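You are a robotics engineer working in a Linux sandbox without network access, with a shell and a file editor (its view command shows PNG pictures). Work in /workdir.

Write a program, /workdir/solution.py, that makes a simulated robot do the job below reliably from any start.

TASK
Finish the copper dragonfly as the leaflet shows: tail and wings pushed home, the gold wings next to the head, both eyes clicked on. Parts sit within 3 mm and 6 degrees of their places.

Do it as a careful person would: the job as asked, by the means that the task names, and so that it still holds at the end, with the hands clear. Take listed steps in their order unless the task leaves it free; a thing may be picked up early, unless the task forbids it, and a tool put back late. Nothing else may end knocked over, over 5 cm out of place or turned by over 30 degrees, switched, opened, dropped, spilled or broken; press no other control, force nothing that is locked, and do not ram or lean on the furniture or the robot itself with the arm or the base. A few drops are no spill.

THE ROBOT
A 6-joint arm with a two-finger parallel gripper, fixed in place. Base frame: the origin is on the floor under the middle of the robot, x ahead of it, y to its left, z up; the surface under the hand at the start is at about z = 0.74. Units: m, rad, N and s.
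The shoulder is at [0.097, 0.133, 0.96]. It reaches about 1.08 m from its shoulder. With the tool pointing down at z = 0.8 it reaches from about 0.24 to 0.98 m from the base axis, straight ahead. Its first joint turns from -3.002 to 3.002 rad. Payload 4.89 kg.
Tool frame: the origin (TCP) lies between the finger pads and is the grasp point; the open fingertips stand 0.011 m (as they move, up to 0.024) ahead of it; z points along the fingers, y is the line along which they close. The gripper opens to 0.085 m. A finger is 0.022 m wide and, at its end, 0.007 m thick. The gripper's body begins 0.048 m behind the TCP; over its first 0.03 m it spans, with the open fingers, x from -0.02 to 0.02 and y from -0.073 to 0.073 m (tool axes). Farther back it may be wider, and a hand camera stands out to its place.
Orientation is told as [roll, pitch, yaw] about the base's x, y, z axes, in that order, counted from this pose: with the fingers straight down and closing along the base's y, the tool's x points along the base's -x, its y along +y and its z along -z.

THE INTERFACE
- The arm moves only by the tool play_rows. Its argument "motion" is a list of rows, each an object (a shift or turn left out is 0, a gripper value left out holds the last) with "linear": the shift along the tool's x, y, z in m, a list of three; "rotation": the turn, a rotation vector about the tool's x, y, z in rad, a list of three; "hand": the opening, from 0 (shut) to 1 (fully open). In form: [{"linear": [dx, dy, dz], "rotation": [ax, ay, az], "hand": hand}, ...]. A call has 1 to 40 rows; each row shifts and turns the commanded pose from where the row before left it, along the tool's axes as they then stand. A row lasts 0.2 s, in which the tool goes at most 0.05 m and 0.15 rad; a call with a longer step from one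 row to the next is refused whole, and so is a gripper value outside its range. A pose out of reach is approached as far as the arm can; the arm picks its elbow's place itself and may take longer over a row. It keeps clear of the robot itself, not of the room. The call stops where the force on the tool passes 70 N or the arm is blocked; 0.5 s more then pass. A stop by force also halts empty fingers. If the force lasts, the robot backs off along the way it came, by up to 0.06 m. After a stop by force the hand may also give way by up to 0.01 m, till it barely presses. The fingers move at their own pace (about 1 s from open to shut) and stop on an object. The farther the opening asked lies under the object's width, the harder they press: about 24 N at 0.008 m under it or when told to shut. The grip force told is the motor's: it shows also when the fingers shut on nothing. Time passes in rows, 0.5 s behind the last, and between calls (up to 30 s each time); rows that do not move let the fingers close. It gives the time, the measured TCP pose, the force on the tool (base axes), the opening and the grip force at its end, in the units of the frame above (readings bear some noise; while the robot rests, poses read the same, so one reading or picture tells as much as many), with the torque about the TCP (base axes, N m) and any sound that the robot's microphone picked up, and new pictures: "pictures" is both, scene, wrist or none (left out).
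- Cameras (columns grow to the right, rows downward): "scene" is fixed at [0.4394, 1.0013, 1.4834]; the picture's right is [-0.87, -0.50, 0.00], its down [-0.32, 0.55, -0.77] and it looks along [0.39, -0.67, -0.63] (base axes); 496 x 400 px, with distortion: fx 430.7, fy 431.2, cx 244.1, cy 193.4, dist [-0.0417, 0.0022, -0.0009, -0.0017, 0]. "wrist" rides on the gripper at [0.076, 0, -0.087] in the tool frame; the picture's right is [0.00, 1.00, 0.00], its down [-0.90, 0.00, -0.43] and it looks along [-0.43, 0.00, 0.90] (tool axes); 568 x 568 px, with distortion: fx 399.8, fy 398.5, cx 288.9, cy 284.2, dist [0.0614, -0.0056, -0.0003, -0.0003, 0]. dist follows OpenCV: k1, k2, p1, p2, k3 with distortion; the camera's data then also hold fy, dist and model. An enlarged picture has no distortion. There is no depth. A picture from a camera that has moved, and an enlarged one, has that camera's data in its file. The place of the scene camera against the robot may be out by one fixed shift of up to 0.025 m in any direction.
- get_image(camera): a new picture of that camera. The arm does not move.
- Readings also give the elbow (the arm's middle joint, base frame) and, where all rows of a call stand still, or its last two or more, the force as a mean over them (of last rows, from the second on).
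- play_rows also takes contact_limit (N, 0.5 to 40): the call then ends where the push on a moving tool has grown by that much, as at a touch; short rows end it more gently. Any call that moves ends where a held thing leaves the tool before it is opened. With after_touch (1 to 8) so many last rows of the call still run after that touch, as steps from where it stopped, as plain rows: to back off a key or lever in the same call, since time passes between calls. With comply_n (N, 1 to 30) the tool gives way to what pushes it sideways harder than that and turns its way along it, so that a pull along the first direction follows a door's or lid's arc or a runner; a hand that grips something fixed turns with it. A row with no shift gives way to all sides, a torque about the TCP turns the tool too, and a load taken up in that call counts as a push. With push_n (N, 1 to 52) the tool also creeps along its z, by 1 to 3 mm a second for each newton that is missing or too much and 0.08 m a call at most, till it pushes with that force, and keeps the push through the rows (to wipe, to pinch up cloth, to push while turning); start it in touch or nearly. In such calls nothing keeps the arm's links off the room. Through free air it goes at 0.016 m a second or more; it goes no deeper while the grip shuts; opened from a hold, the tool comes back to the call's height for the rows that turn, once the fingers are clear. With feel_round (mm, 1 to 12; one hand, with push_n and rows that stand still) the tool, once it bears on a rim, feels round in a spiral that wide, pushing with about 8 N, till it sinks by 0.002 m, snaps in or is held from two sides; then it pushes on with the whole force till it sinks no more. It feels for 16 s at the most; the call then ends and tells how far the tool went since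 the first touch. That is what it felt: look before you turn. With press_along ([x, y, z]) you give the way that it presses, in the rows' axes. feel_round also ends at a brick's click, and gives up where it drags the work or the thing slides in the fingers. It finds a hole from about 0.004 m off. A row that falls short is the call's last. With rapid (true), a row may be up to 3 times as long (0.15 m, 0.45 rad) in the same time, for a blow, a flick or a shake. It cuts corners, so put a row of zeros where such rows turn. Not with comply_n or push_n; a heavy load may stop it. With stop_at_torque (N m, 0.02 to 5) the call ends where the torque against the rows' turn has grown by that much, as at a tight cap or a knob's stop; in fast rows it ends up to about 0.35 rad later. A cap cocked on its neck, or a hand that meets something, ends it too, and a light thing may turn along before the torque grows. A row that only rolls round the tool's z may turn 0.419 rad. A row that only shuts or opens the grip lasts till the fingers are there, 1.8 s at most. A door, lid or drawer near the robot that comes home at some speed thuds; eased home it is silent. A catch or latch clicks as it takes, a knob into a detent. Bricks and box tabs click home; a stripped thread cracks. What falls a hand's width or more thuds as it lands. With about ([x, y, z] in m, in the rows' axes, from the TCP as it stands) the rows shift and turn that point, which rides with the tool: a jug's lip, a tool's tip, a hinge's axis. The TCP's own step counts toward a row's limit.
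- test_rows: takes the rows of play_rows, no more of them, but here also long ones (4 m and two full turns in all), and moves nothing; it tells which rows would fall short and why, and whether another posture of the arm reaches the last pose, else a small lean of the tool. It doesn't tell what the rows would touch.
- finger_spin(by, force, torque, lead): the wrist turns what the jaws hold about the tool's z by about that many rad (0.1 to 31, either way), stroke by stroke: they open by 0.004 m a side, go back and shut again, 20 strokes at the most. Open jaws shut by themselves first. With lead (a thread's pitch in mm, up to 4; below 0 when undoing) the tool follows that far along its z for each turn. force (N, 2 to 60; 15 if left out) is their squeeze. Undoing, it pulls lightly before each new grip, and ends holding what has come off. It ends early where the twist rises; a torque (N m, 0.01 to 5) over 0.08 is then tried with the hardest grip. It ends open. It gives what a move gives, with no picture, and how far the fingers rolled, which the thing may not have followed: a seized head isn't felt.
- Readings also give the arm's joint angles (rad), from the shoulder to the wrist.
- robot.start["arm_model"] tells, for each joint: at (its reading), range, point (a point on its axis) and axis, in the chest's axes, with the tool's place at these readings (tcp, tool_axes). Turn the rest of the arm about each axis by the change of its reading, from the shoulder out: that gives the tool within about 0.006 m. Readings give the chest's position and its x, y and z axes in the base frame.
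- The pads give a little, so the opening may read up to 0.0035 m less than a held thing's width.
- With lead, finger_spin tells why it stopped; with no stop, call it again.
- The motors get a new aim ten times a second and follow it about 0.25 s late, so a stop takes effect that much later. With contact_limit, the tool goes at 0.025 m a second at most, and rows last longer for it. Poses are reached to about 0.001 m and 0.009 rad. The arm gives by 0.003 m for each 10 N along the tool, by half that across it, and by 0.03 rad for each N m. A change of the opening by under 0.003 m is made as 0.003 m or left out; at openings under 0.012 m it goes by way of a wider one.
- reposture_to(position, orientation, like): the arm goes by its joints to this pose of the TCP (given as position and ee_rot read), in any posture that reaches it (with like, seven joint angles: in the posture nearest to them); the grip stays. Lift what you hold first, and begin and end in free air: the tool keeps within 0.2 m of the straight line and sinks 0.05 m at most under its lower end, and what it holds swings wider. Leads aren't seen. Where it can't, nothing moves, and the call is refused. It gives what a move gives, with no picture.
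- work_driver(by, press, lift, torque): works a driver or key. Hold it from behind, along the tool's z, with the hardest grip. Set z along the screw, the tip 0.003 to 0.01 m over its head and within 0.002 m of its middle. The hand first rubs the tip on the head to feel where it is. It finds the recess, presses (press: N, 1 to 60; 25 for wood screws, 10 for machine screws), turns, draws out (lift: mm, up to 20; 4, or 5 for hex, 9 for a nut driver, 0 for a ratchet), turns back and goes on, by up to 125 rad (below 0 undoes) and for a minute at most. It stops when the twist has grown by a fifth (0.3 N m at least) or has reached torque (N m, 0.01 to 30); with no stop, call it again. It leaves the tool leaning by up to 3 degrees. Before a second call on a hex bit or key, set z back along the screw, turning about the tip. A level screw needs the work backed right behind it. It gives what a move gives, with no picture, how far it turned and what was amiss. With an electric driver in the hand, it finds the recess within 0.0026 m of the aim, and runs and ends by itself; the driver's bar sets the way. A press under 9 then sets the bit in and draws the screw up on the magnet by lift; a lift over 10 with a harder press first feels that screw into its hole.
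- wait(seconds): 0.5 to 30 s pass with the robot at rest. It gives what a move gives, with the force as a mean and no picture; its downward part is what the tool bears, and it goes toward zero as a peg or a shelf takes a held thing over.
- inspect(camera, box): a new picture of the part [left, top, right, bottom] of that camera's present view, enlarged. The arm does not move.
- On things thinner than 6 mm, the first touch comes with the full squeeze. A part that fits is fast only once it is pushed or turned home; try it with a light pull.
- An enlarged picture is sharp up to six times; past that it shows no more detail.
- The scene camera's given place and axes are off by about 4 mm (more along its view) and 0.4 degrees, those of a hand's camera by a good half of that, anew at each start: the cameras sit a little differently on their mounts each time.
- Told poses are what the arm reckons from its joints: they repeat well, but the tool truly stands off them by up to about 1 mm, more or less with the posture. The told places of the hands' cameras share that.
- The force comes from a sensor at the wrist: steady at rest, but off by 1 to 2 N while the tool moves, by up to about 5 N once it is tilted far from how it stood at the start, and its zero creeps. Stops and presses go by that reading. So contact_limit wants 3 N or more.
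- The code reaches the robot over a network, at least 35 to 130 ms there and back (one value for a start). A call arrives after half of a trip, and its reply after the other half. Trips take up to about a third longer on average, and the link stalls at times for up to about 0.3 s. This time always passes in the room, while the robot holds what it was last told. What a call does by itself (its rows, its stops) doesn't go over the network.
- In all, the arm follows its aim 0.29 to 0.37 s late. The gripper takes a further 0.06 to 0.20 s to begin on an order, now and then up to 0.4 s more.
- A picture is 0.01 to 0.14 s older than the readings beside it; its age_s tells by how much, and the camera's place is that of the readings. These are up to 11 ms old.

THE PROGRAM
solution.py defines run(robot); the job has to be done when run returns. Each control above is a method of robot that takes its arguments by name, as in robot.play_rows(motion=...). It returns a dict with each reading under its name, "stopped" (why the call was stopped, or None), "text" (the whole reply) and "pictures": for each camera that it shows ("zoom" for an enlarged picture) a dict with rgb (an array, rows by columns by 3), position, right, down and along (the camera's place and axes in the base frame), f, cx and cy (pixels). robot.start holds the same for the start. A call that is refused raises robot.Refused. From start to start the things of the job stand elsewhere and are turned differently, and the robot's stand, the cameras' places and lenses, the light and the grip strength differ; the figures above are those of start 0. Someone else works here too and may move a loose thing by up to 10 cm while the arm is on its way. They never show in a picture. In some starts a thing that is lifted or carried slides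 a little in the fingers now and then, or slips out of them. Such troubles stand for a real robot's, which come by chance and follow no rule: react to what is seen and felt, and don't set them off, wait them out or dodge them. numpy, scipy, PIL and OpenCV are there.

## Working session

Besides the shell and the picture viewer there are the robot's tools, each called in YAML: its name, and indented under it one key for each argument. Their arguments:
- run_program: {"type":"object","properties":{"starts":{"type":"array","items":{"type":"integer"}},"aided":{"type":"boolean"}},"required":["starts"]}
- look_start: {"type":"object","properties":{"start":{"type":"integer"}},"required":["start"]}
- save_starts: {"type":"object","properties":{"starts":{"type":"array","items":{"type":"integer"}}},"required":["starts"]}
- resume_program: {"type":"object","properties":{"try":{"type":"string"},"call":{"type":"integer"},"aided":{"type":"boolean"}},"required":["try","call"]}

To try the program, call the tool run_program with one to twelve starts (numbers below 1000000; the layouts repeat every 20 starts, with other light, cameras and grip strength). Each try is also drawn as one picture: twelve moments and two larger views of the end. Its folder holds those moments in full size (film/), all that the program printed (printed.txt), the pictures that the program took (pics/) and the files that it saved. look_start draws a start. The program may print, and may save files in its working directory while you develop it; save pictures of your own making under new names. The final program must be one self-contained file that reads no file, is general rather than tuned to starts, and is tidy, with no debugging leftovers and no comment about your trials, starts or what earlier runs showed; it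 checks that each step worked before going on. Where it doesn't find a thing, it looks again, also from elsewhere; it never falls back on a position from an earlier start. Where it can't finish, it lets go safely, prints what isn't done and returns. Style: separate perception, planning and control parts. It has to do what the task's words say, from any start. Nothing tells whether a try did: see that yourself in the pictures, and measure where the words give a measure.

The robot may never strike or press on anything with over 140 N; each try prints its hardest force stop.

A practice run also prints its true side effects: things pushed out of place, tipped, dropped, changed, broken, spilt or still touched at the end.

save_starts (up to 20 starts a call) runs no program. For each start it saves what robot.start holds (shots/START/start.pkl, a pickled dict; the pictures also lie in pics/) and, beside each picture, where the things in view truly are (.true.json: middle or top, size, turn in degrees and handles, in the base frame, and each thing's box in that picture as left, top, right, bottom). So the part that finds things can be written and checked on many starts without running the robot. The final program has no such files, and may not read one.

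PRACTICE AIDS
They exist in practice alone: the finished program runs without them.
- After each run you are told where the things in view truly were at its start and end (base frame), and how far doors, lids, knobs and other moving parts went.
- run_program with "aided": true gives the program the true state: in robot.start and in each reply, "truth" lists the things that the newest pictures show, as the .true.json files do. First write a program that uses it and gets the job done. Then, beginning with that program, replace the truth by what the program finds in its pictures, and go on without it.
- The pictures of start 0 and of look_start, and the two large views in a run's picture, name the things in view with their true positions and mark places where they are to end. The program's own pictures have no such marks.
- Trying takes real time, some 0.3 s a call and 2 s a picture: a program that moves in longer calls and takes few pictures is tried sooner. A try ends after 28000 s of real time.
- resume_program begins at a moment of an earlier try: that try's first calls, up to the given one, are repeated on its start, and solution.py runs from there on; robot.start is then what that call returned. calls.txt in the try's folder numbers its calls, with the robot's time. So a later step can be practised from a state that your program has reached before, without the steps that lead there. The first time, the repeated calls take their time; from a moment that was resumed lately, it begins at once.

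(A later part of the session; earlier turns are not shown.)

View /workdir/pics/a.png

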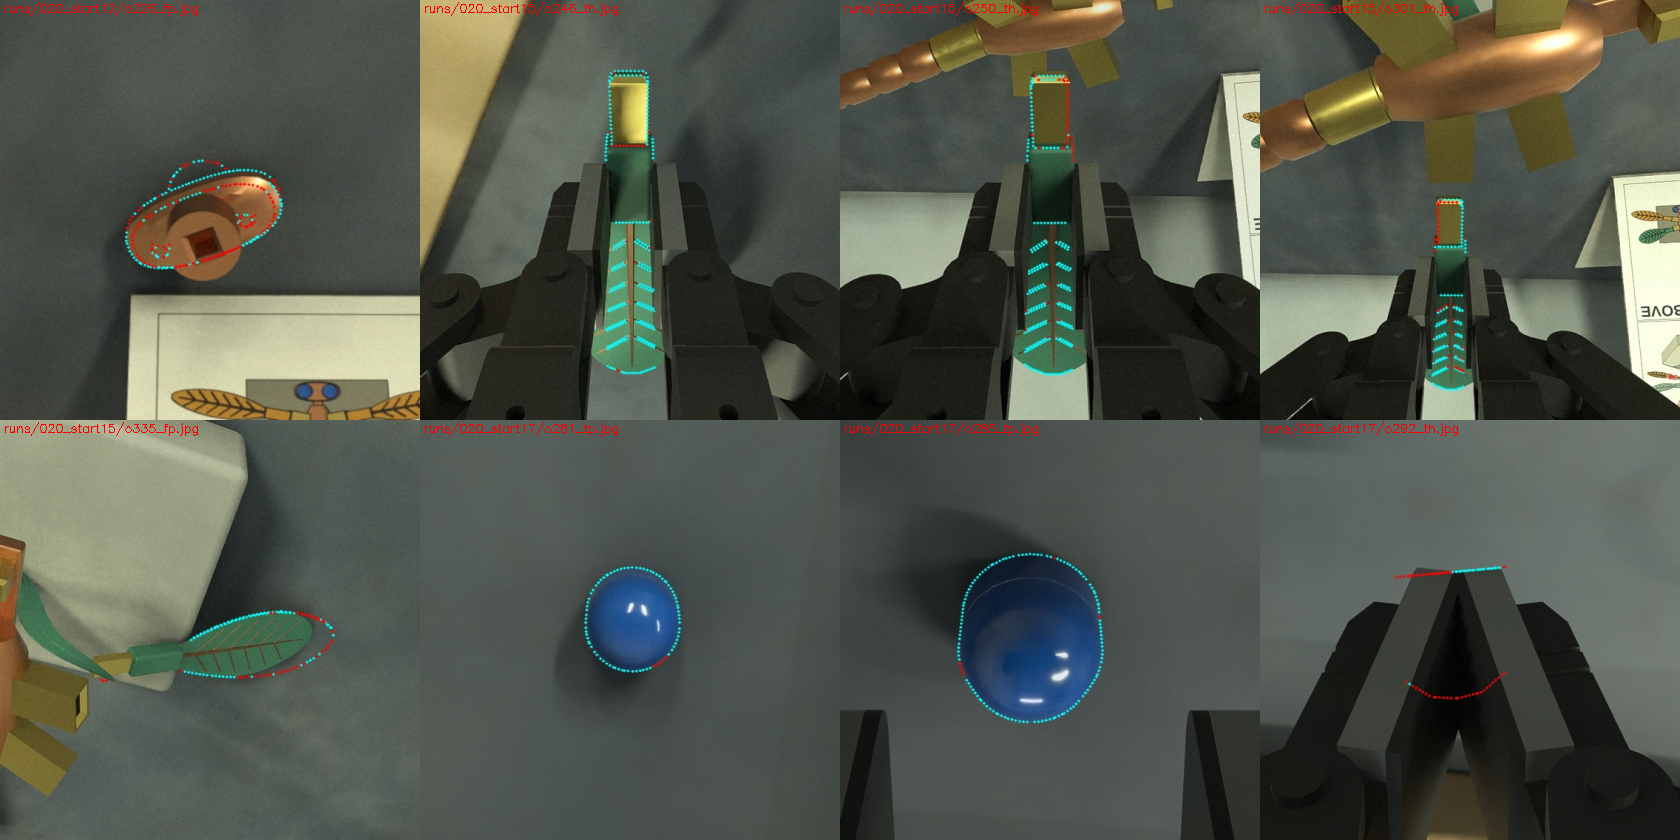

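```bash
cd /workdir && wc -l src/*.py && cat src/00*.py src/10_geometry.py src/20_kit.py
```

```text
  167 src/10_geometry.py
  268 src/20_kit.py
  220 src/30_fit.py
  145 src/40_survey.py
   92 src/45_scene.py
  193 src/50_plan.py
  159 src/60_moves.py
  123 src/70_arm.py
  193 src/75_scout.py
  229 src/80_job.py
 1789 total
"""Assembles the copper dragonfly: tail, green wings, gold wings, head, eyes.

The file has five parts: geometry, the kit's shapes, perception, planning and control.
A pose is a 4x4 matrix; lengths are in metres, except that shapes are drawn in millimetres.
"""
import copy
import itertools
from dataclasses import dataclass, replace
from functools import cached_property, lru_cache

import cv2
import numpy as np
from scipy.spatial import ConvexHull
from scipy.spatial.transform import Rotation

# ======================================================================================
# Geometry
# ======================================================================================

MM = 1e-3
DEG = np.pi / 180
X, Y, Z = np.eye(3)


def unit(v):
    v = np.asarray(v, float)
    return v / np.maximum(np.linalg.norm(v, axis=-1, keepdims=True), 1e-12)


def wrap(angle):
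    return (angle + np.pi) % (2 * np.pi) - np.pi


def frame(position=(0, 0, 0), axes=np.eye(3)):
    pose = np.eye(4)
    pose[:3, :3], pose[:3, 3] = axes, position
    return pose


def turn(rotvec):
    return frame(axes=cv2.Rodrigues(np.asarray(rotvec, float))[0])


def twist(six):
    """The pose that a shift and a rotation vector stand for."""
    return frame(six[:3]) @ turn(six[3:6])


def inv(pose):
    return frame(-pose[:3, :3].T @ pose[:3, 3], pose[:3, :3].T)


def rigid(pose):
    """The pose rid of the rounding errors that long chains of products gather."""
    return frame(pose[:3, 3], Rotation.from_matrix(pose[:3, :3]).as_matrix())


def apply(pose, points):
    return np.asarray(points, float) @ pose[:3, :3].T + pose[:3, 3]


def distance(a, b):
    return np.linalg.norm(a[:3, 3] - b[:3, 3])


def rotvec_of(pose):
    return Rotation.from_matrix(pose[:3, :3]).as_rotvec()


def heading(v):
    return np.arctan2(v[1], v[0])


def swing(a, b):
    """The least turn that brings direction a onto direction b."""
    axis = np.cross(a, b)
    return turn(unit(axis) * np.arctan2(np.linalg.norm(axis), np.dot(a, b)))


class Shape:
    """A rigid thing made of convex solids, each given by its corners in millimetres."""

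    def __init__(self, solids, crease=50 * DEG):
        self.solids = [np.asarray(s, float) * MM for s in solids]
        self.corners = np.vstack(self.solids)
        self.middle = (self.corners.min(0) + self.corners.max(0)) / 2
        self.centres = np.array([solid.mean(0) for solid in self.solids])
        self.radii = np.array([np.linalg.norm(solid - solid.mean(0), axis=1).max() for solid in self.solids])
        self.planes, ends, sides = [], [], []
        first = 0
        for corners in self.solids:
            hull = ConvexHull(corners)
            self.planes.append(np.unique(hull.equations.round(7), axis=0))
            for face, slot in zip(*np.nonzero(hull.neighbors > np.arange(hull.nsimplex)[:, None])):
                pair = hull.equations[[face, hull.neighbors[face, slot]]]
                if pair[0, :3] @ pair[1, :3] < 1 - 1e-7:
                    ends.append(np.delete(hull.simplices[face], slot) + first)
                    sides.append(pair)
            first += len(corners)
        self.ends, self.sides = np.array(ends), np.array(sides)
        self.sharp = (self.sides[:, 0, :3] * self.sides[:, 1, :3]).sum(1) < np.cos(crease)

    def hides(self, eye, points, margin=-0.08 * MM):
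        """Which of the points the shape, grown by the margin, screens from the eye."""
        hidden = np.zeros(len(points), bool)
        towards = self.centres - eye
        passes_by = (towards ** 2).sum(1) - (unit(points - eye) @ towards.T) ** 2
        for planes in itertools.compress(self.planes, (passes_by < (self.radii + 2 * MM) ** 2).any(0)):
            near = points @ planes[:, :3].T + planes[:, 3] - margin
            far = planes[:, :3] @ eye + planes[:, 3] - margin
            with np.errstate(divide="ignore", invalid="ignore"):
                cut = near / (near - far)
            enter = np.where(near > 0, np.where(far > 0, 2, cut), 0).max(1)
            leave = np.where((near <= 0) & (far > 0), cut, 1).min(1)
            hidden |= enter < leave
        return hidden

    def sample_edges(self, eye, step):
        """Evenly spaced places (edge, fraction along it) on the outlines and creases."""
        front = self.sides[..., :3] @ eye + self.sides[..., 3] > 0
        edges = np.flatnonzero((front[:, 0] != front[:, 1]) | (front.all(1) & self.sharp))
        a, b = self.corners[self.ends[edges].T]
        length = np.linalg.norm(np.cross(b - a, unit(a - eye)), axis=1) + 1e-9
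        total = np.cumsum(length)
        along = np.arange(step / 2, total[-1], step)
        which = np.searchsorted(total, along)
        return edges[which], 1 - (total[which] - along) / length[which]

    def outline(self, eye, step):
        """Points on the edges that the eye sees, and their directions."""
        edges, fraction = self.sample_edges(eye, step)
        a, b = self.corners[self.ends[edges].T]
        points = a + (b - a) * fraction[:, None]
        seen = ~self.hides(eye, points)
        return points[seen], unit(b - a)[seen]


def screened(things, eye, points, margin=0.4 * MM):
    """Which of the points any of the things, pairs of a shape and a pose, hides from the eye."""
    hidden = np.zeros(len(points), bool)
    for shape, pose in things:
        hidden |= shape.hides(apply(inv(pose), eye), apply(inv(pose), points), margin)
    return hidden


def box(xs, ys, zs):
    """A box from three spans; a single number is a width centred on zero."""
    spans = [s if np.ndim(s) else (-s / 2, s / 2) for s in (xs, ys, zs)]
    return np.array(list(itertools.product(*spans)), float)


def round_box(xs, ys, zs, radius):
    corners = box(xs, ys, zs)
    core = corners - radius * np.sign(corners - corners.mean(0))
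    rays = unit([d for d in itertools.product((-1, 0, 1), repeat=3) if any(d)])
    return (core[:, None] + radius * rays).reshape(-1, 3)


def lathe(profile, axis=2, sides=24):
    """A solid of revolution about the x (0) or z (2) axis, from (height, radius) pairs."""
    angles = np.arange(sides) * 2 * np.pi / sides
    points = [(r * np.cos(a), r * np.sin(a), h) for h, r in profile for a in angles]
    return np.roll(points, (axis + 1) % 3, axis=1)


def prism(outline, zs):
    return np.array([(x, y, z) for x, y in outline for z in zs], float)


# ======================================================================================
# The kit and the hand
# ======================================================================================

TABLE_HEIGHT = 0.74
BODY_HEIGHT = 140 * MM
STONE_HEIGHT = 44 * MM
BOARD_HEIGHT = 18 * MM
RACK_HEIGHT = 34 * MM
FULL_GAP = 85 * MM


def socket(x, y, z, azimuth, rise):
    """A socket's mouth on the body; its x axis points out of the hole."""
    return frame(np.array([x, y, z]) * MM) @ turn(Z * azimuth * DEG) @ turn(-Y * rise * DEG)


# The body's frame lies on the thorax's axis over the middle of the stone, x toward the head.
TAIL_SEAT = socket(-49.2, 0, 7.55, 180, 16)
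WING_MOUTHS = ([socket(-17.4, side * 30.05, 9.6, side * 105, 18) for side in (1, -1)]
               + [socket(16.3, side * 30.33, 9.6, side * 79, 18) for side in (1, -1)])
WING_SEATS = [mouth @ frame(X * 1.7 * MM) for mouth in WING_MOUTHS]  # a tab is longer than its hole
HEAD_SEAT = frame((46 * MM, 0, -7 * MM)) @ turn(Z * 90 * DEG)
EYE_SEATS = [frame((side * 13.5 * MM, 0, 23 * MM)) for side in (1, -1)]  # in the head's frame

WING_SOCKETS = [apply(mouth, box((-24, 0), 15, 10) * MM) / MM for mouth in WING_MOUTHS]
BODY = Shape(WING_SOCKETS + [
    apply(TAIL_SEAT, lathe([(-22, 7.75), (-0.5, 7.75), (0, 7.25)], 0, 36) * MM) / MM,
    np.vstack([box((42.5, 49.5), 7, (-7, 3.5)), box((43.5, 48.5), 5, (5,))]),
    round_box((23, 53), 10, (-13, -7), 0.7),
    lathe([(-28, 9), (-18, 11.4), (5, 12.5), (22, 11.5), (30, 7)], 0)])
STONE = Shape([round_box(120, 150, (-140, -96), 3)])
BODY_BULK = Shape(WING_SOCKETS + [
    apply(TAIL_SEAT, box((-22, 0), 15.5, 15.5) * MM) / MM,
    box((42.5, 49.5), 7, (-7, 5)), box((23, 53), 10, (-13, -7)),
    lathe([(-28, 10), (5, 13.5), (22, 12.5), (30, 7.5)], 0, 8),
    box((-30, 20), 110, (-96, -25)), box(24, 24, (-25, 0)), box(120, 150, (-140, -96))])

# The leaflet's frame lies in the middle of the sheet's lower edge; the sheet leans toward +x.
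SHEET = Shape([np.vstack([box((0, 1), 420, (0,)), box((133, 134), 420, (265,))])])
LEAFLET_BULK = Shape([np.vstack([box((-4, 200), 430, (0,)), box((126, 175), 440, (278,))])])

# A board's frame lies on the table under its middle, with the gold wing's rack toward -y.
BOARD = Shape([box(170, 235, (0, 18))])


def board_bulk(side):
    """A board with its posts; the wings on it point toward +x (side 1) or -x (side -1)."""
    posts = [box((-52, -37), (y - 5, y + 5), (18, 29)) for y in (-82, 3)]
    posts += [box((14, 24), (y - 16, y + 16), (18, 32)) for y in (-82, 3)]
    if side > 0:
        posts += [box((x - 5, x + 5), (74, 102), (18, 35)) for x in (-42, 45)]
    else:
        posts += [box((-42, -34), (83, 91), (18, 33))]
    return Shape([solid * (side, 1, 1) for solid in posts + [box(170, 235, (0, 18))]])


def wing_shape(length, half_widths):
    """A wing: origin at the shoulder, the tab along -x, the blade along +x."""
    stations = 25 + (length - 25) * np.array([0, .1, .2, .3, .4, .5, .6, .7, .8, .88, .95, 1])
    blade = [(x, side * w) for x, w in zip(stations, half_widths) for side in (1, -1)]
    return Shape([np.vstack([box((-18.5, 0), 9, 4), box((-20,), 7, 2)]),
                  round_box((0, 26), 12, 9, 1), prism(blade, (-0.4, 0.4))])


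def veined(wing, length, spans):
    """The wing with the pairs of veins on its blade, which reach out by the spans."""
    veins = []
    for (root, span), side in itertools.product(zip(np.linspace(36, length - 27, 6), spans), (1, -1)):
        ends, across = np.array([(root + 1.5, span / 8), (root + 12, span)]), unit((span, -12)) / 2
        veins.append(prism(np.vstack([ends + across, ends - across]) * (1, side), (-0.7, 0.7)))
    return Shape([solid / MM for solid in wing.solids] + veins)


def tail_shape():
    """The tail: origin at the shoulder, the pin along -x, the beads along +x."""
    solids = [lathe([(-20.4, 2.8), (-18.5, 4), (0, 4)], 0)]
    for bead in range(8):
        x, r = 14.5 * bead, 7.8 - 0.41 * bead
        end = [(x + 12, r), (x + 14.5, 0.79 * r)] if bead < 7 else [(x + 10, r), (119.6, 1.7)]
        solids.append(lathe([(x, 0.84 * r), (x + 3, r)] + end, 0))
    return Shape(solids)


def head_shape():
    """The head: origin under the collar, the eye pins side by side along x."""
    angles = np.arange(32) * np.pi / 16
    ring = np.c_[np.cos(angles), np.sin(angles)]
    ring = np.sign(ring) * np.abs(ring) ** 0.79
    layers = [(17.8, 8.5, 12.5), (24.1, 11.5, 16), (24.1, 11.5, 21), (22, 10.5, 23)]
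    pin = lathe([(22, 2.6), (27.9, 2.6), (29, 1.9)], sides=16)
    return Shape([lathe([(0, 11), (15, 11)], sides=32),
                  np.vstack([prism(ring * (a, b), (z,)) for a, b, z in layers]),
                  pin + 13.5 * X, pin - 13.5 * X], crease=42 * DEG)


def fingertip(gap):
    """How far the fingertips stand ahead of the TCP at this opening."""
    return np.sqrt((57 * MM) ** 2 - (gap / 2 - 6 * MM) ** 2) - 32.8 * MM


def finger_shape(gap):
    half, tip = gap / 2 / MM, fingertip(gap) / MM
    finger = [box(22, (half, half + 7), (tip - 38, tip)),
              box(16, (half + 6, half + 14), (tip - 40, tip - 6)),
              np.vstack([box(30, (half, half + 20), (tip - 37,)),
                         box(40, (half, half + 36), (tip - 48,)), box(40, (5, 76), (-70,))])]
    return Shape([solid * (1, side, 1) for solid in finger for side in (1, -1)])


@lru_cache(maxsize=64)
def hand_spheres(gap):
    """Rows of x, y, z and radius that cover the hand, with room to spare behind the fingers."""
    half, tip = gap / 2 / MM, fingertip(gap) / MM
    side = [(x, half + 3.5, tip - 3.5 - z, 3.5) for x in (-7.5, -2.5, 2.5, 7.5) for z in range(0, 36, 5)]
    side += [(0, half + 7, tip - z, 9) for z in (17, 26, 35)]
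    side += [(x, y, z, 17) for x in (-8, 8)
             for y, z in np.linspace((half + 19, tip - 50), (57 + half / 8, -70), 4)]
    side += [(0, 22, -68, 26), (0, 22, -92, 30)]
    middle = [(82, 0, -101, 28), (52, 0, -113, 16)] + [(0, 0, z, 46) for z in range(-120, -290, -24)]
    return np.vstack([side, np.array(side) * (1, -1, 1, 1), middle]) * MM


@dataclass(eq=False)
class Grasp:
    tool: np.ndarray  # the tool's pose in the part's frame
    width: float
    cost: float = 0.0
    lean: float = 0.0


def grasps(point, width, overlap, spins, leans, cost=0.0):
    """Grasps from above on a point of a part, leaning about the line along which the jaws close.

    The lowest corner of the pads reaches `overlap` past the point. Millimetres and degrees.
    """
    found = []
    for spin, lean in itertools.product(spins, np.array(leans) * DEG):
        from_side, from_tip = 11, overlap
        if 0 < abs(lean) < 60 * DEG:
            sine, cosine = abs(np.sin(lean)), np.cos(lean)
            from_side = np.clip(overlap * (1 - 0.55 * cosine) / sine, 3, 11)
            from_tip = (overlap - from_side * sine) / cosine
        tool = (frame(np.array(point) * MM) @ turn(Z * spin * DEG) @ turn(Y * (np.pi + lean))
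                @ frame((np.sign(lean) * (11 - from_side) * MM, 0, from_tip * MM - fingertip(width * MM))))
        found.append(Grasp(tool, width * MM, cost, lean))
    return found


@dataclass(eq=False)
class Kind:
    name: str
    colour: str
    shape: Shape
    bulk: Shape        # a plain outer form, for keeping clear of it
    symmetries: list   # turns that leave it looking and fitting the same
    rests: list        # the ways it can lie on a level surface at z = 0, the handiest first
    grasps: list
    axis: np.ndarray   # the way it comes off its seat
    depth: float       # how far it travels from first meeting its seat until it is home
    play: tuple        # by how many degrees it can rock on its seat, about each axis
    racked: bool = False
    snaps: bool = False
    close_up: Shape = None  # the shape with details that show only from near by

    @cached_property
    def size(self):
        return np.linalg.norm(np.ptp(self.shape.corners, axis=0))

    @cached_property
    def skin(self):
        """Points spread over the edges of its bulk."""
        points = np.vstack([np.linspace(a, b, int(np.linalg.norm(b - a) / 0.012) + 2)
                            for a, b in self.bulk.corners[self.bulk.ends]])
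        return points[np.unique(np.floor(points / 0.009), axis=0, return_index=True)[1]]


def spins_about(axis, count):
    return [turn(axis * 2 * np.pi * k / count) for k in range(count)]


def resting(shape, rotvec):
    pose = turn(np.array(rotvec) * DEG)
    return frame(-Z * apply(pose, shape.corners)[:, 2].min()) @ pose


def either_way(*angles):
    return [0, *angles, *(-angle for angle in angles)]


def wing_kind(name, colour, length, half_widths, veins):
    shape, half = wing_shape(length, half_widths), max(half_widths)
    blade = [(x, side * w) for x, w in ((26, 7), (55, half), (length - 15, half), (length, 8)) for side in (1, -1)]
    bulk = Shape([box((-20, 0), 9, 4), box((0, 26), 12, 9), prism(blade, (-2, 2))])
    by_block = (grasps((13, 0, 0), 12, 10, (0,), either_way(10, 20))
                + grasps((13, 0, 0), 12, 10, (180,), either_way(10, 20), cost=0.3)
                + grasps((13, 0, 0), 12, 2.5, (0,), either_way(10, 20, 35), cost=0.4)
                + grasps((13, 0, 0), 12, 2.5, (180,), either_way(10, 20, 35), cost=0.7))
    return Kind(name, colour, shape, bulk, spins_about(X, 2), [resting(shape, (0, 1, 0))],
                by_block, X, 20 * MM, (0.5, 2, 0.7), racked=True, close_up=veined(shape, length, veins))


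def tail_kind():
    shape = tail_shape()
    bulk = Shape([lathe([(-20, 4), (0, 4)], 0, 8), lathe([(0, 8), (120, 5)], 0, 8)])
    by_beads = (grasps((29, 0, 0), 14.6, 10, (0,), either_way(12, 24, 36))
                + grasps((29, 0, 0), 14.6, 10, (180,), either_way(12, 24, 36), cost=0.3)
                + grasps((29, 0, 0), 14.6, 4.5, (0, 180), either_way(18, 36), cost=0.6)
                + grasps((48, 0, 0), 13.6, 4.5, (0, 180), either_way(24), cost=0.9))
    return Kind("tail", "copper", shape, bulk, spins_about(X, 24), [resting(shape, (0, 1.6, 0))],
                by_beads, X, 20 * MM, (0.1, 1.5, 0.7), racked=True)


def head_kind():
    shape = head_shape()
    plate = [(sx * x, sy * y) for x, y in ((24.3, 5), (15, 11.5)) for sx in (1, -1) for sy in (1, -1)]
    bulk = Shape([lathe([(0, 11.5), (13, 11.5)], sides=8), prism(plate, (13, 23)), box(32, 5, (23, 29))])
    by_sides = (grasps((0, 0, 18.5), 23, 11, (0,), either_way(12, 24, 36))
                + grasps((0, 0, 18.5), 23, 2, (0,), either_way(12, 24), cost=1))
    by_ends = (grasps((0, 0, 18.5), 49, 9, (90,), either_way(15, 30, 43, 55), cost=0.1)
               + grasps((0, 0, 18.5), 49, 4, (90,), either_way(70, 87, 110, 122, 145), cost=0.4))
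    by_collar = grasps((0, 0, -1), 22, 4, 90 + np.array(either_way(18, 32)), (90, -90), cost=1)
    return Kind("head", "copper", shape, bulk, spins_about(Z, 2),
                [resting(shape, (tilt, 0, 0)) for tilt in (0, 87, 145)], by_sides + by_ends + by_collar,
                Z, 12 * MM, (0.5, 0.5, 2))


def eye_kind():
    shape = Shape([lathe([(0, 8.5), (9.3, 8.5), (13.4, 7.05), (15.9, 3.6), (16.5, 0.5)], sides=32)])
    by_side = (grasps((0, 0, 6), 17, 3, (0,), either_way(12, 24))
               + grasps((0, 0, 6), 17, 3, (0,), (40, -40, 55, -55, 90, -90), cost=0.2))
    return Kind("eye", "blue", shape, Shape([lathe([(0, 8.8), (16.5, 8.8)], sides=12)]), spins_about(Z, 24),
                [resting(shape, (tilt, 0, 0)) for tilt in (0, 90)], by_side, Z, 6 * MM, (0.5, 0.5, 0.1), snaps=True)


GREEN_WING = wing_kind("green wing", "green", 115, (6.6, 10.9, 14.5, 17.4, 19.5, 20.8, 21, 20, 17.4, 13.8, 9.2, 3),
                       (13.4, 15.8, 17, 17, 15.8, 13))
GOLD_WING = wing_kind("gold wing", "gold", 130, (4.9, 8.7, 11.7, 13.9, 15.1, 15.5, 15.1, 14, 11.9, 9.4, 6.4, 2.3),
                      (9.2, 11.3, 12.4, 12.5, 11.4, 8.8))
TAIL, HEAD, EYE = tail_kind(), head_kind(), eye_kind()


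@dataclass(eq=False)
class Step:
    name: str
    kind: Kind
    seat: np.ndarray   # in the frame of the part that it goes on
    on: "Step" = None  # the step that fitted that part; None for the body


HEAD_STEP = Step("head", HEAD, HEAD_SEAT)
STEPS = [Step("tail", TAIL, TAIL_SEAT),
         Step("left green wing", GREEN_WING, WING_SEATS[0]), Step("right green wing", GREEN_WING, WING_SEATS[1]),
         Step("left gold wing", GOLD_WING, WING_SEATS[2]), Step("right gold wing", GOLD_WING, WING_SEATS[3]),
         HEAD_STEP,
         Step("left eye", EYE, EYE_SEATS[0], HEAD_STEP), Step("right eye", EYE, EYE_SEATS[1], HEAD_STEP)]


@dataclass(eq=False)
class Part:
    kind: Kind
    pose: np.ndarray

    @property
    def middle(self):
        return apply(self.pose, self.kind.shape.middle)cat: 'src/00*.py': No such file or directory
```

```bash
cd /workdir && cat src/80_job.py
```

```text
class Job:
    """Works through the leaflet's steps, checking each and starting over from what it sees."""

    HOME = 1.3 * MM   # a part that stands off its seat by less is home
    SETBACKS = 7      # how many are borne in one step

    def __init__(self, robot):
        self.arm, self.scene = Arm(robot), Scene()
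        self.planner = Planner(Kinematics(robot.start), self.scene)
        self.scout = Scout(self.arm, self.scene, self.planner)
        self.snapped = set()
        self.in_doubt = True

    # ---- Taking and laying down ----

    def close_on(self, part, hold):
        """Brings the open hand onto a part, correcting by a last look from close by, and grips it."""
        arm = self.arm
        arm.grip(hold.opening)
        arm.go(self.planner.space(), backed(hold.tool, HOVER))
        part.pose = hold.pose
        if part in self.scene.loose:
            self.scout.track_part(part, arm.look_at(apply(part.pose, part.kind.skin), 0.015))
        tool = part.pose @ hold.grasp.tool
        arm.settle(backed(tool, 0.022), Z * 0.02)
        arm.slide(backed(arm.aim, -0.022), 2.5 * MM, contact_limit=4)
        if distance(arm.tool, tool) > 3.5 * MM:
            raise Trouble(f"the fingers met something on the way to the {part.kind.name}")
        arm.grip(0)
        if abs(arm.gap - hold.grasp.width) > 3 * MM:
            arm.grip(hold.opening)
            raise Trouble(f"the fingers did not close on the {part.kind.name} as they should")
        in_hand = inv(arm.tool) @ part.pose
        arm.held = Part(part.kind, rigid(frame(-Y * (in_hand @ hold.grasp.tool)[1, 3]) @ in_hand))

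    def take(self, move):
        arm, part = self.arm, move.part
        self.scout.track_part(part, self.scout.part_view(apply(part.pose, part.kind.skin), 0, 1.35, 0.02))
        self.close_on(part, move.pick)
        self.scene.loose.remove(part)
        arm.travel(straight(arm.aim, frame(Z * LIFT) @ arm.aim, 0.008))
        self.scout.look_in_hand()

    def let_go(self, opening):
        self.arm.release(opening)
        self.arm.travel(straight(self.arm.aim, backed(self.arm.aim, HOVER), 0.005), contact_limit=5)

    def lay_down(self, hold):
        """Lowers the held part until it touches, and lets go."""
        arm, kind = self.arm, self.arm.held.kind
        arm.go(self.planner.space(), frame(Z * LIFT) @ hold.pose @ inv(arm.held.pose))
        self.scout.look_in_hand()
        tool = hold.pose @ inv(arm.held.pose)
        arm.travel(straight(arm.aim, frame(Z * 0.006) @ tool, 0.005), contact_limit=5)
        if not arm.slide(frame(-Z * 0.03) @ tool, MM, contact_limit=3):
            raise Trouble(f"there is no table under the {kind.name}")
        self.let_go(hold.opening)
        if not self.scout.find_part(kind, apply(hold.pose, kind.shape.middle)):
            raise Trouble(f"the {kind.name} did not stay where it was laid")

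    # ---- Fitting ----

    def present_grasp(self):
        return Grasp(inv(self.arm.held.pose), round(self.arm.gap, 3))

    def seat_hold(self, step):
        grasp = self.present_grasp()
        return seat_holds(self.planner.space(step), step.kind, self.scene.seat_of(step), [grasp]).get(grasp)

    def standing_off(self, step, pose):
        return apply(inv(self.scene.seat_of(step)), pose[:3, 3]) @ step.kind.axis

    def push(self, step):
        """Pushes the held part along its seat's axis until it resists; tells how far off it stands."""
        arm, kind = self.arm, step.kind
        axis = self.scene.seat_of(step)[:3, :3] @ kind.axis
        way = self.standing_off(step, arm.tool @ arm.held.pose) + 0.012
        arm.heard = ""
        arm.slide(frame(-axis * way) @ arm.aim, MM, contact_limit=17 if kind.snaps else 7)
        if kind.snaps and "snap" in arm.heard:
            self.snapped.add(step)
            return 0.0
        if kind.snaps:
            self.scout.look_in_hand()
        return self.standing_off(step, arm.tool @ arm.held.pose)

    def insert(self, step):
        """Brings the held part to its seat and pushes it home."""
        arm, scene, scout, kind = self.arm, self.scene, self.scout, step.kind
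        hold = self.seat_hold(step)
        if hold:
            scout.sight_seat(step, hold.tool)
            scout.look_in_hand()
            hold = self.seat_hold(step)
        if not hold:
            return self.lay_down(self.planner.resting_hold(kind, self.present_grasp()))
        symmetry = inv(scene.seat_of(step)) @ hold.pose

        def before_seat(gap, aside=(0, 0)):
            shift = kind.axis * (kind.depth + gap) + (aside[0] * Y + aside[1] * np.cross(kind.axis, Y)) * MM
            return scene.seat_of(step) @ symmetry @ frame(shift) @ inv(arm.held.pose)

        arm.go(self.planner.space(), before_seat(RUN_UP))
        for aside in ((0, 0), (0, 1.5), (0, -1.5), (1.5, 0), (-1.5, 0)):
            arm.travel(straight(arm.aim, before_seat(8 * MM), 0.005), contact_limit=6)
            view = scout.look_in_hand(apply(scene.body, BODY.centres))
            scout.track_body(view, SURE)
            arm.settle(before_seat(4 * MM, aside), apply(arm.held.pose, -kind.axis * kind.depth * kind.racked))
            if self.push(step) < kind.depth / 2:
                scene.fitted[step] = inv(scene.body) @ scene.seat_of(step)
                return self.let_go(hold.opening)
        arm.slide(before_seat(RUN_UP), 0.005)
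        raise Trouble(f"the {step.name} does not go in")

    def push_again(self, step):
        """Takes hold of a part that stands off its seat and pushes it on."""
        part, space = Part(step.kind, self.scene.pose_of(step)), self.planner.space(step)
        holds = find_holds(space, part.kind, part.pose, np.zeros(3), part.kind.grasps)
        if not holds:
            raise Trouble(f"the {step.name} is out of the fingers' reach")
        hold = min(holds.values(), key=lambda hold: hold.cost)
        self.close_on(part, hold)
        self.push(step)
        self.let_go(hold.opening)

    def press(self, step):
        """Presses on top of an eye with the shut fingers."""
        arm, space = self.arm, self.planner.space(step)
        top = apply(self.scene.pose_of(step), Z * step.kind.shape.corners[:, 2].max())
        tools = [frame(top) @ spin @ turn(Y * (np.pi + lean * DEG)) @ frame((np.sign(lean) * 0.006, 0, -fingertip(0)))
                 for lean in either_way(12, 24) for spin in spins_about(Z, 12)]
        tool = next((tool for tool in tools if min(space.clearance(frame(Z * height) @ tool, hand_spheres(0))
                                                   for height in (-0.001, 0.03)) > 4 * MM), None)
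        if tool is None:
            raise Trouble(f"the {step.name} is out of the fingers' reach")
        arm.grip(0)
        arm.go(self.planner.space(), frame(Z * 0.012) @ tool)
        if arm.slide(frame(-Z * 0.02) @ tool, MM, contact_limit=24):
            self.snapped.add(step)
        arm.travel([frame(Z * 0.025) @ tool])

    # ---- The whole job ----

    def is_done(self, step):
        return (step in self.scene.fitted and self.standing_off(step, self.scene.pose_of(step)) < self.HOME
                and (step in self.snapped or not step.kind.snaps))

    def open_steps(self):
        return [step for step in STEPS if not self.is_done(step)]

    def make_way(self):
        """Moves out the small parts that the wings would make hard to reach."""
        for kind in (HEAD, EYE):
            for _ in range(2):
                move = next((move for move in self.planner.moves(kind, early=True) if move.stopover), None)
                if move is None:
                    break
                self.take(move)
                self.lay_down(move.stopover)

    def advance(self, step):
        if step in self.scene.fitted:
            (self.press if step.kind.snaps else self.push_again)(step)
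        else:
            if not self.arm.held:
                moves = self.planner.moves(step.kind)
                if not moves or moves[0].pick is None:
                    raise Trouble(f"the {step.name} is {'out of reach' if moves else 'not to be seen'}")
                self.take(moves[0])
                if moves[0].stopover:
                    return self.lay_down(moves[0].stopover)
            self.insert(step)
        if step in self.scene.fitted:
            last = step is STEPS[-1] or not self.open_steps()
            self.scout.inspect([other for other in STEPS if other in self.scene.fitted
                                and (last or other.kind.axis @ step.kind.axis > 0)])

    def start_over(self):
        """Finds out anew how everything stands."""
        arm = self.arm
        self.rise()
        if not arm.held:
            arm.grip(FULL_GAP)
        self.scout.take_stock()
        self.scout.inspect([step for step in STEPS if step in self.scene.fitted])
        if arm.held and (arm.held.kind is not self.open_steps()[0].kind or self.open_steps()[0] in self.scene.fitted):
            self.lay_down(self.planner.resting_hold(arm.held.kind, self.present_grasp()))
        if not arm.held and any(step.kind.racked for step in self.open_steps()):
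            self.make_way()

    def rise(self):
        arm, space = self.arm, self.planner.space()
        way = space.way_up(arm.aim, arm.load, Space.SKY + 0.04, 0.003)
        arm.travel(way or straight(arm.aim, backed(arm.aim, HOVER)), contact_limit=8)

    def work(self):
        setbacks = dict.fromkeys(STEPS, 0)
        while self.in_doubt or self.open_steps():
            step = (self.open_steps() or STEPS)[0]
            setbacks[step] += 1
            if setbacks[step] > self.SETBACKS:
                return
            try:
                if self.in_doubt:
                    self.start_over()
                    self.in_doubt = False
                if self.open_steps():
                    self.advance(self.open_steps()[0])
            except Trouble as trouble:
                print(f"Looking again, as {trouble}.")
                self.in_doubt = True

    def finish(self):
        try:
            if self.arm.held:
                self.lay_down(self.planner.resting_hold(self.arm.held.kind, self.present_grasp()))
            self.rise()
        except Trouble as trouble:
            print(f"Stopping here, as {trouble}.")
        left = [step.name for step in self.open_steps()]
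        print("Not done: " + ", ".join(left) + "." if left else "The dragonfly is finished.")


def run(robot):
    job = Job(robot)
    job.work()
    job.finish()
```

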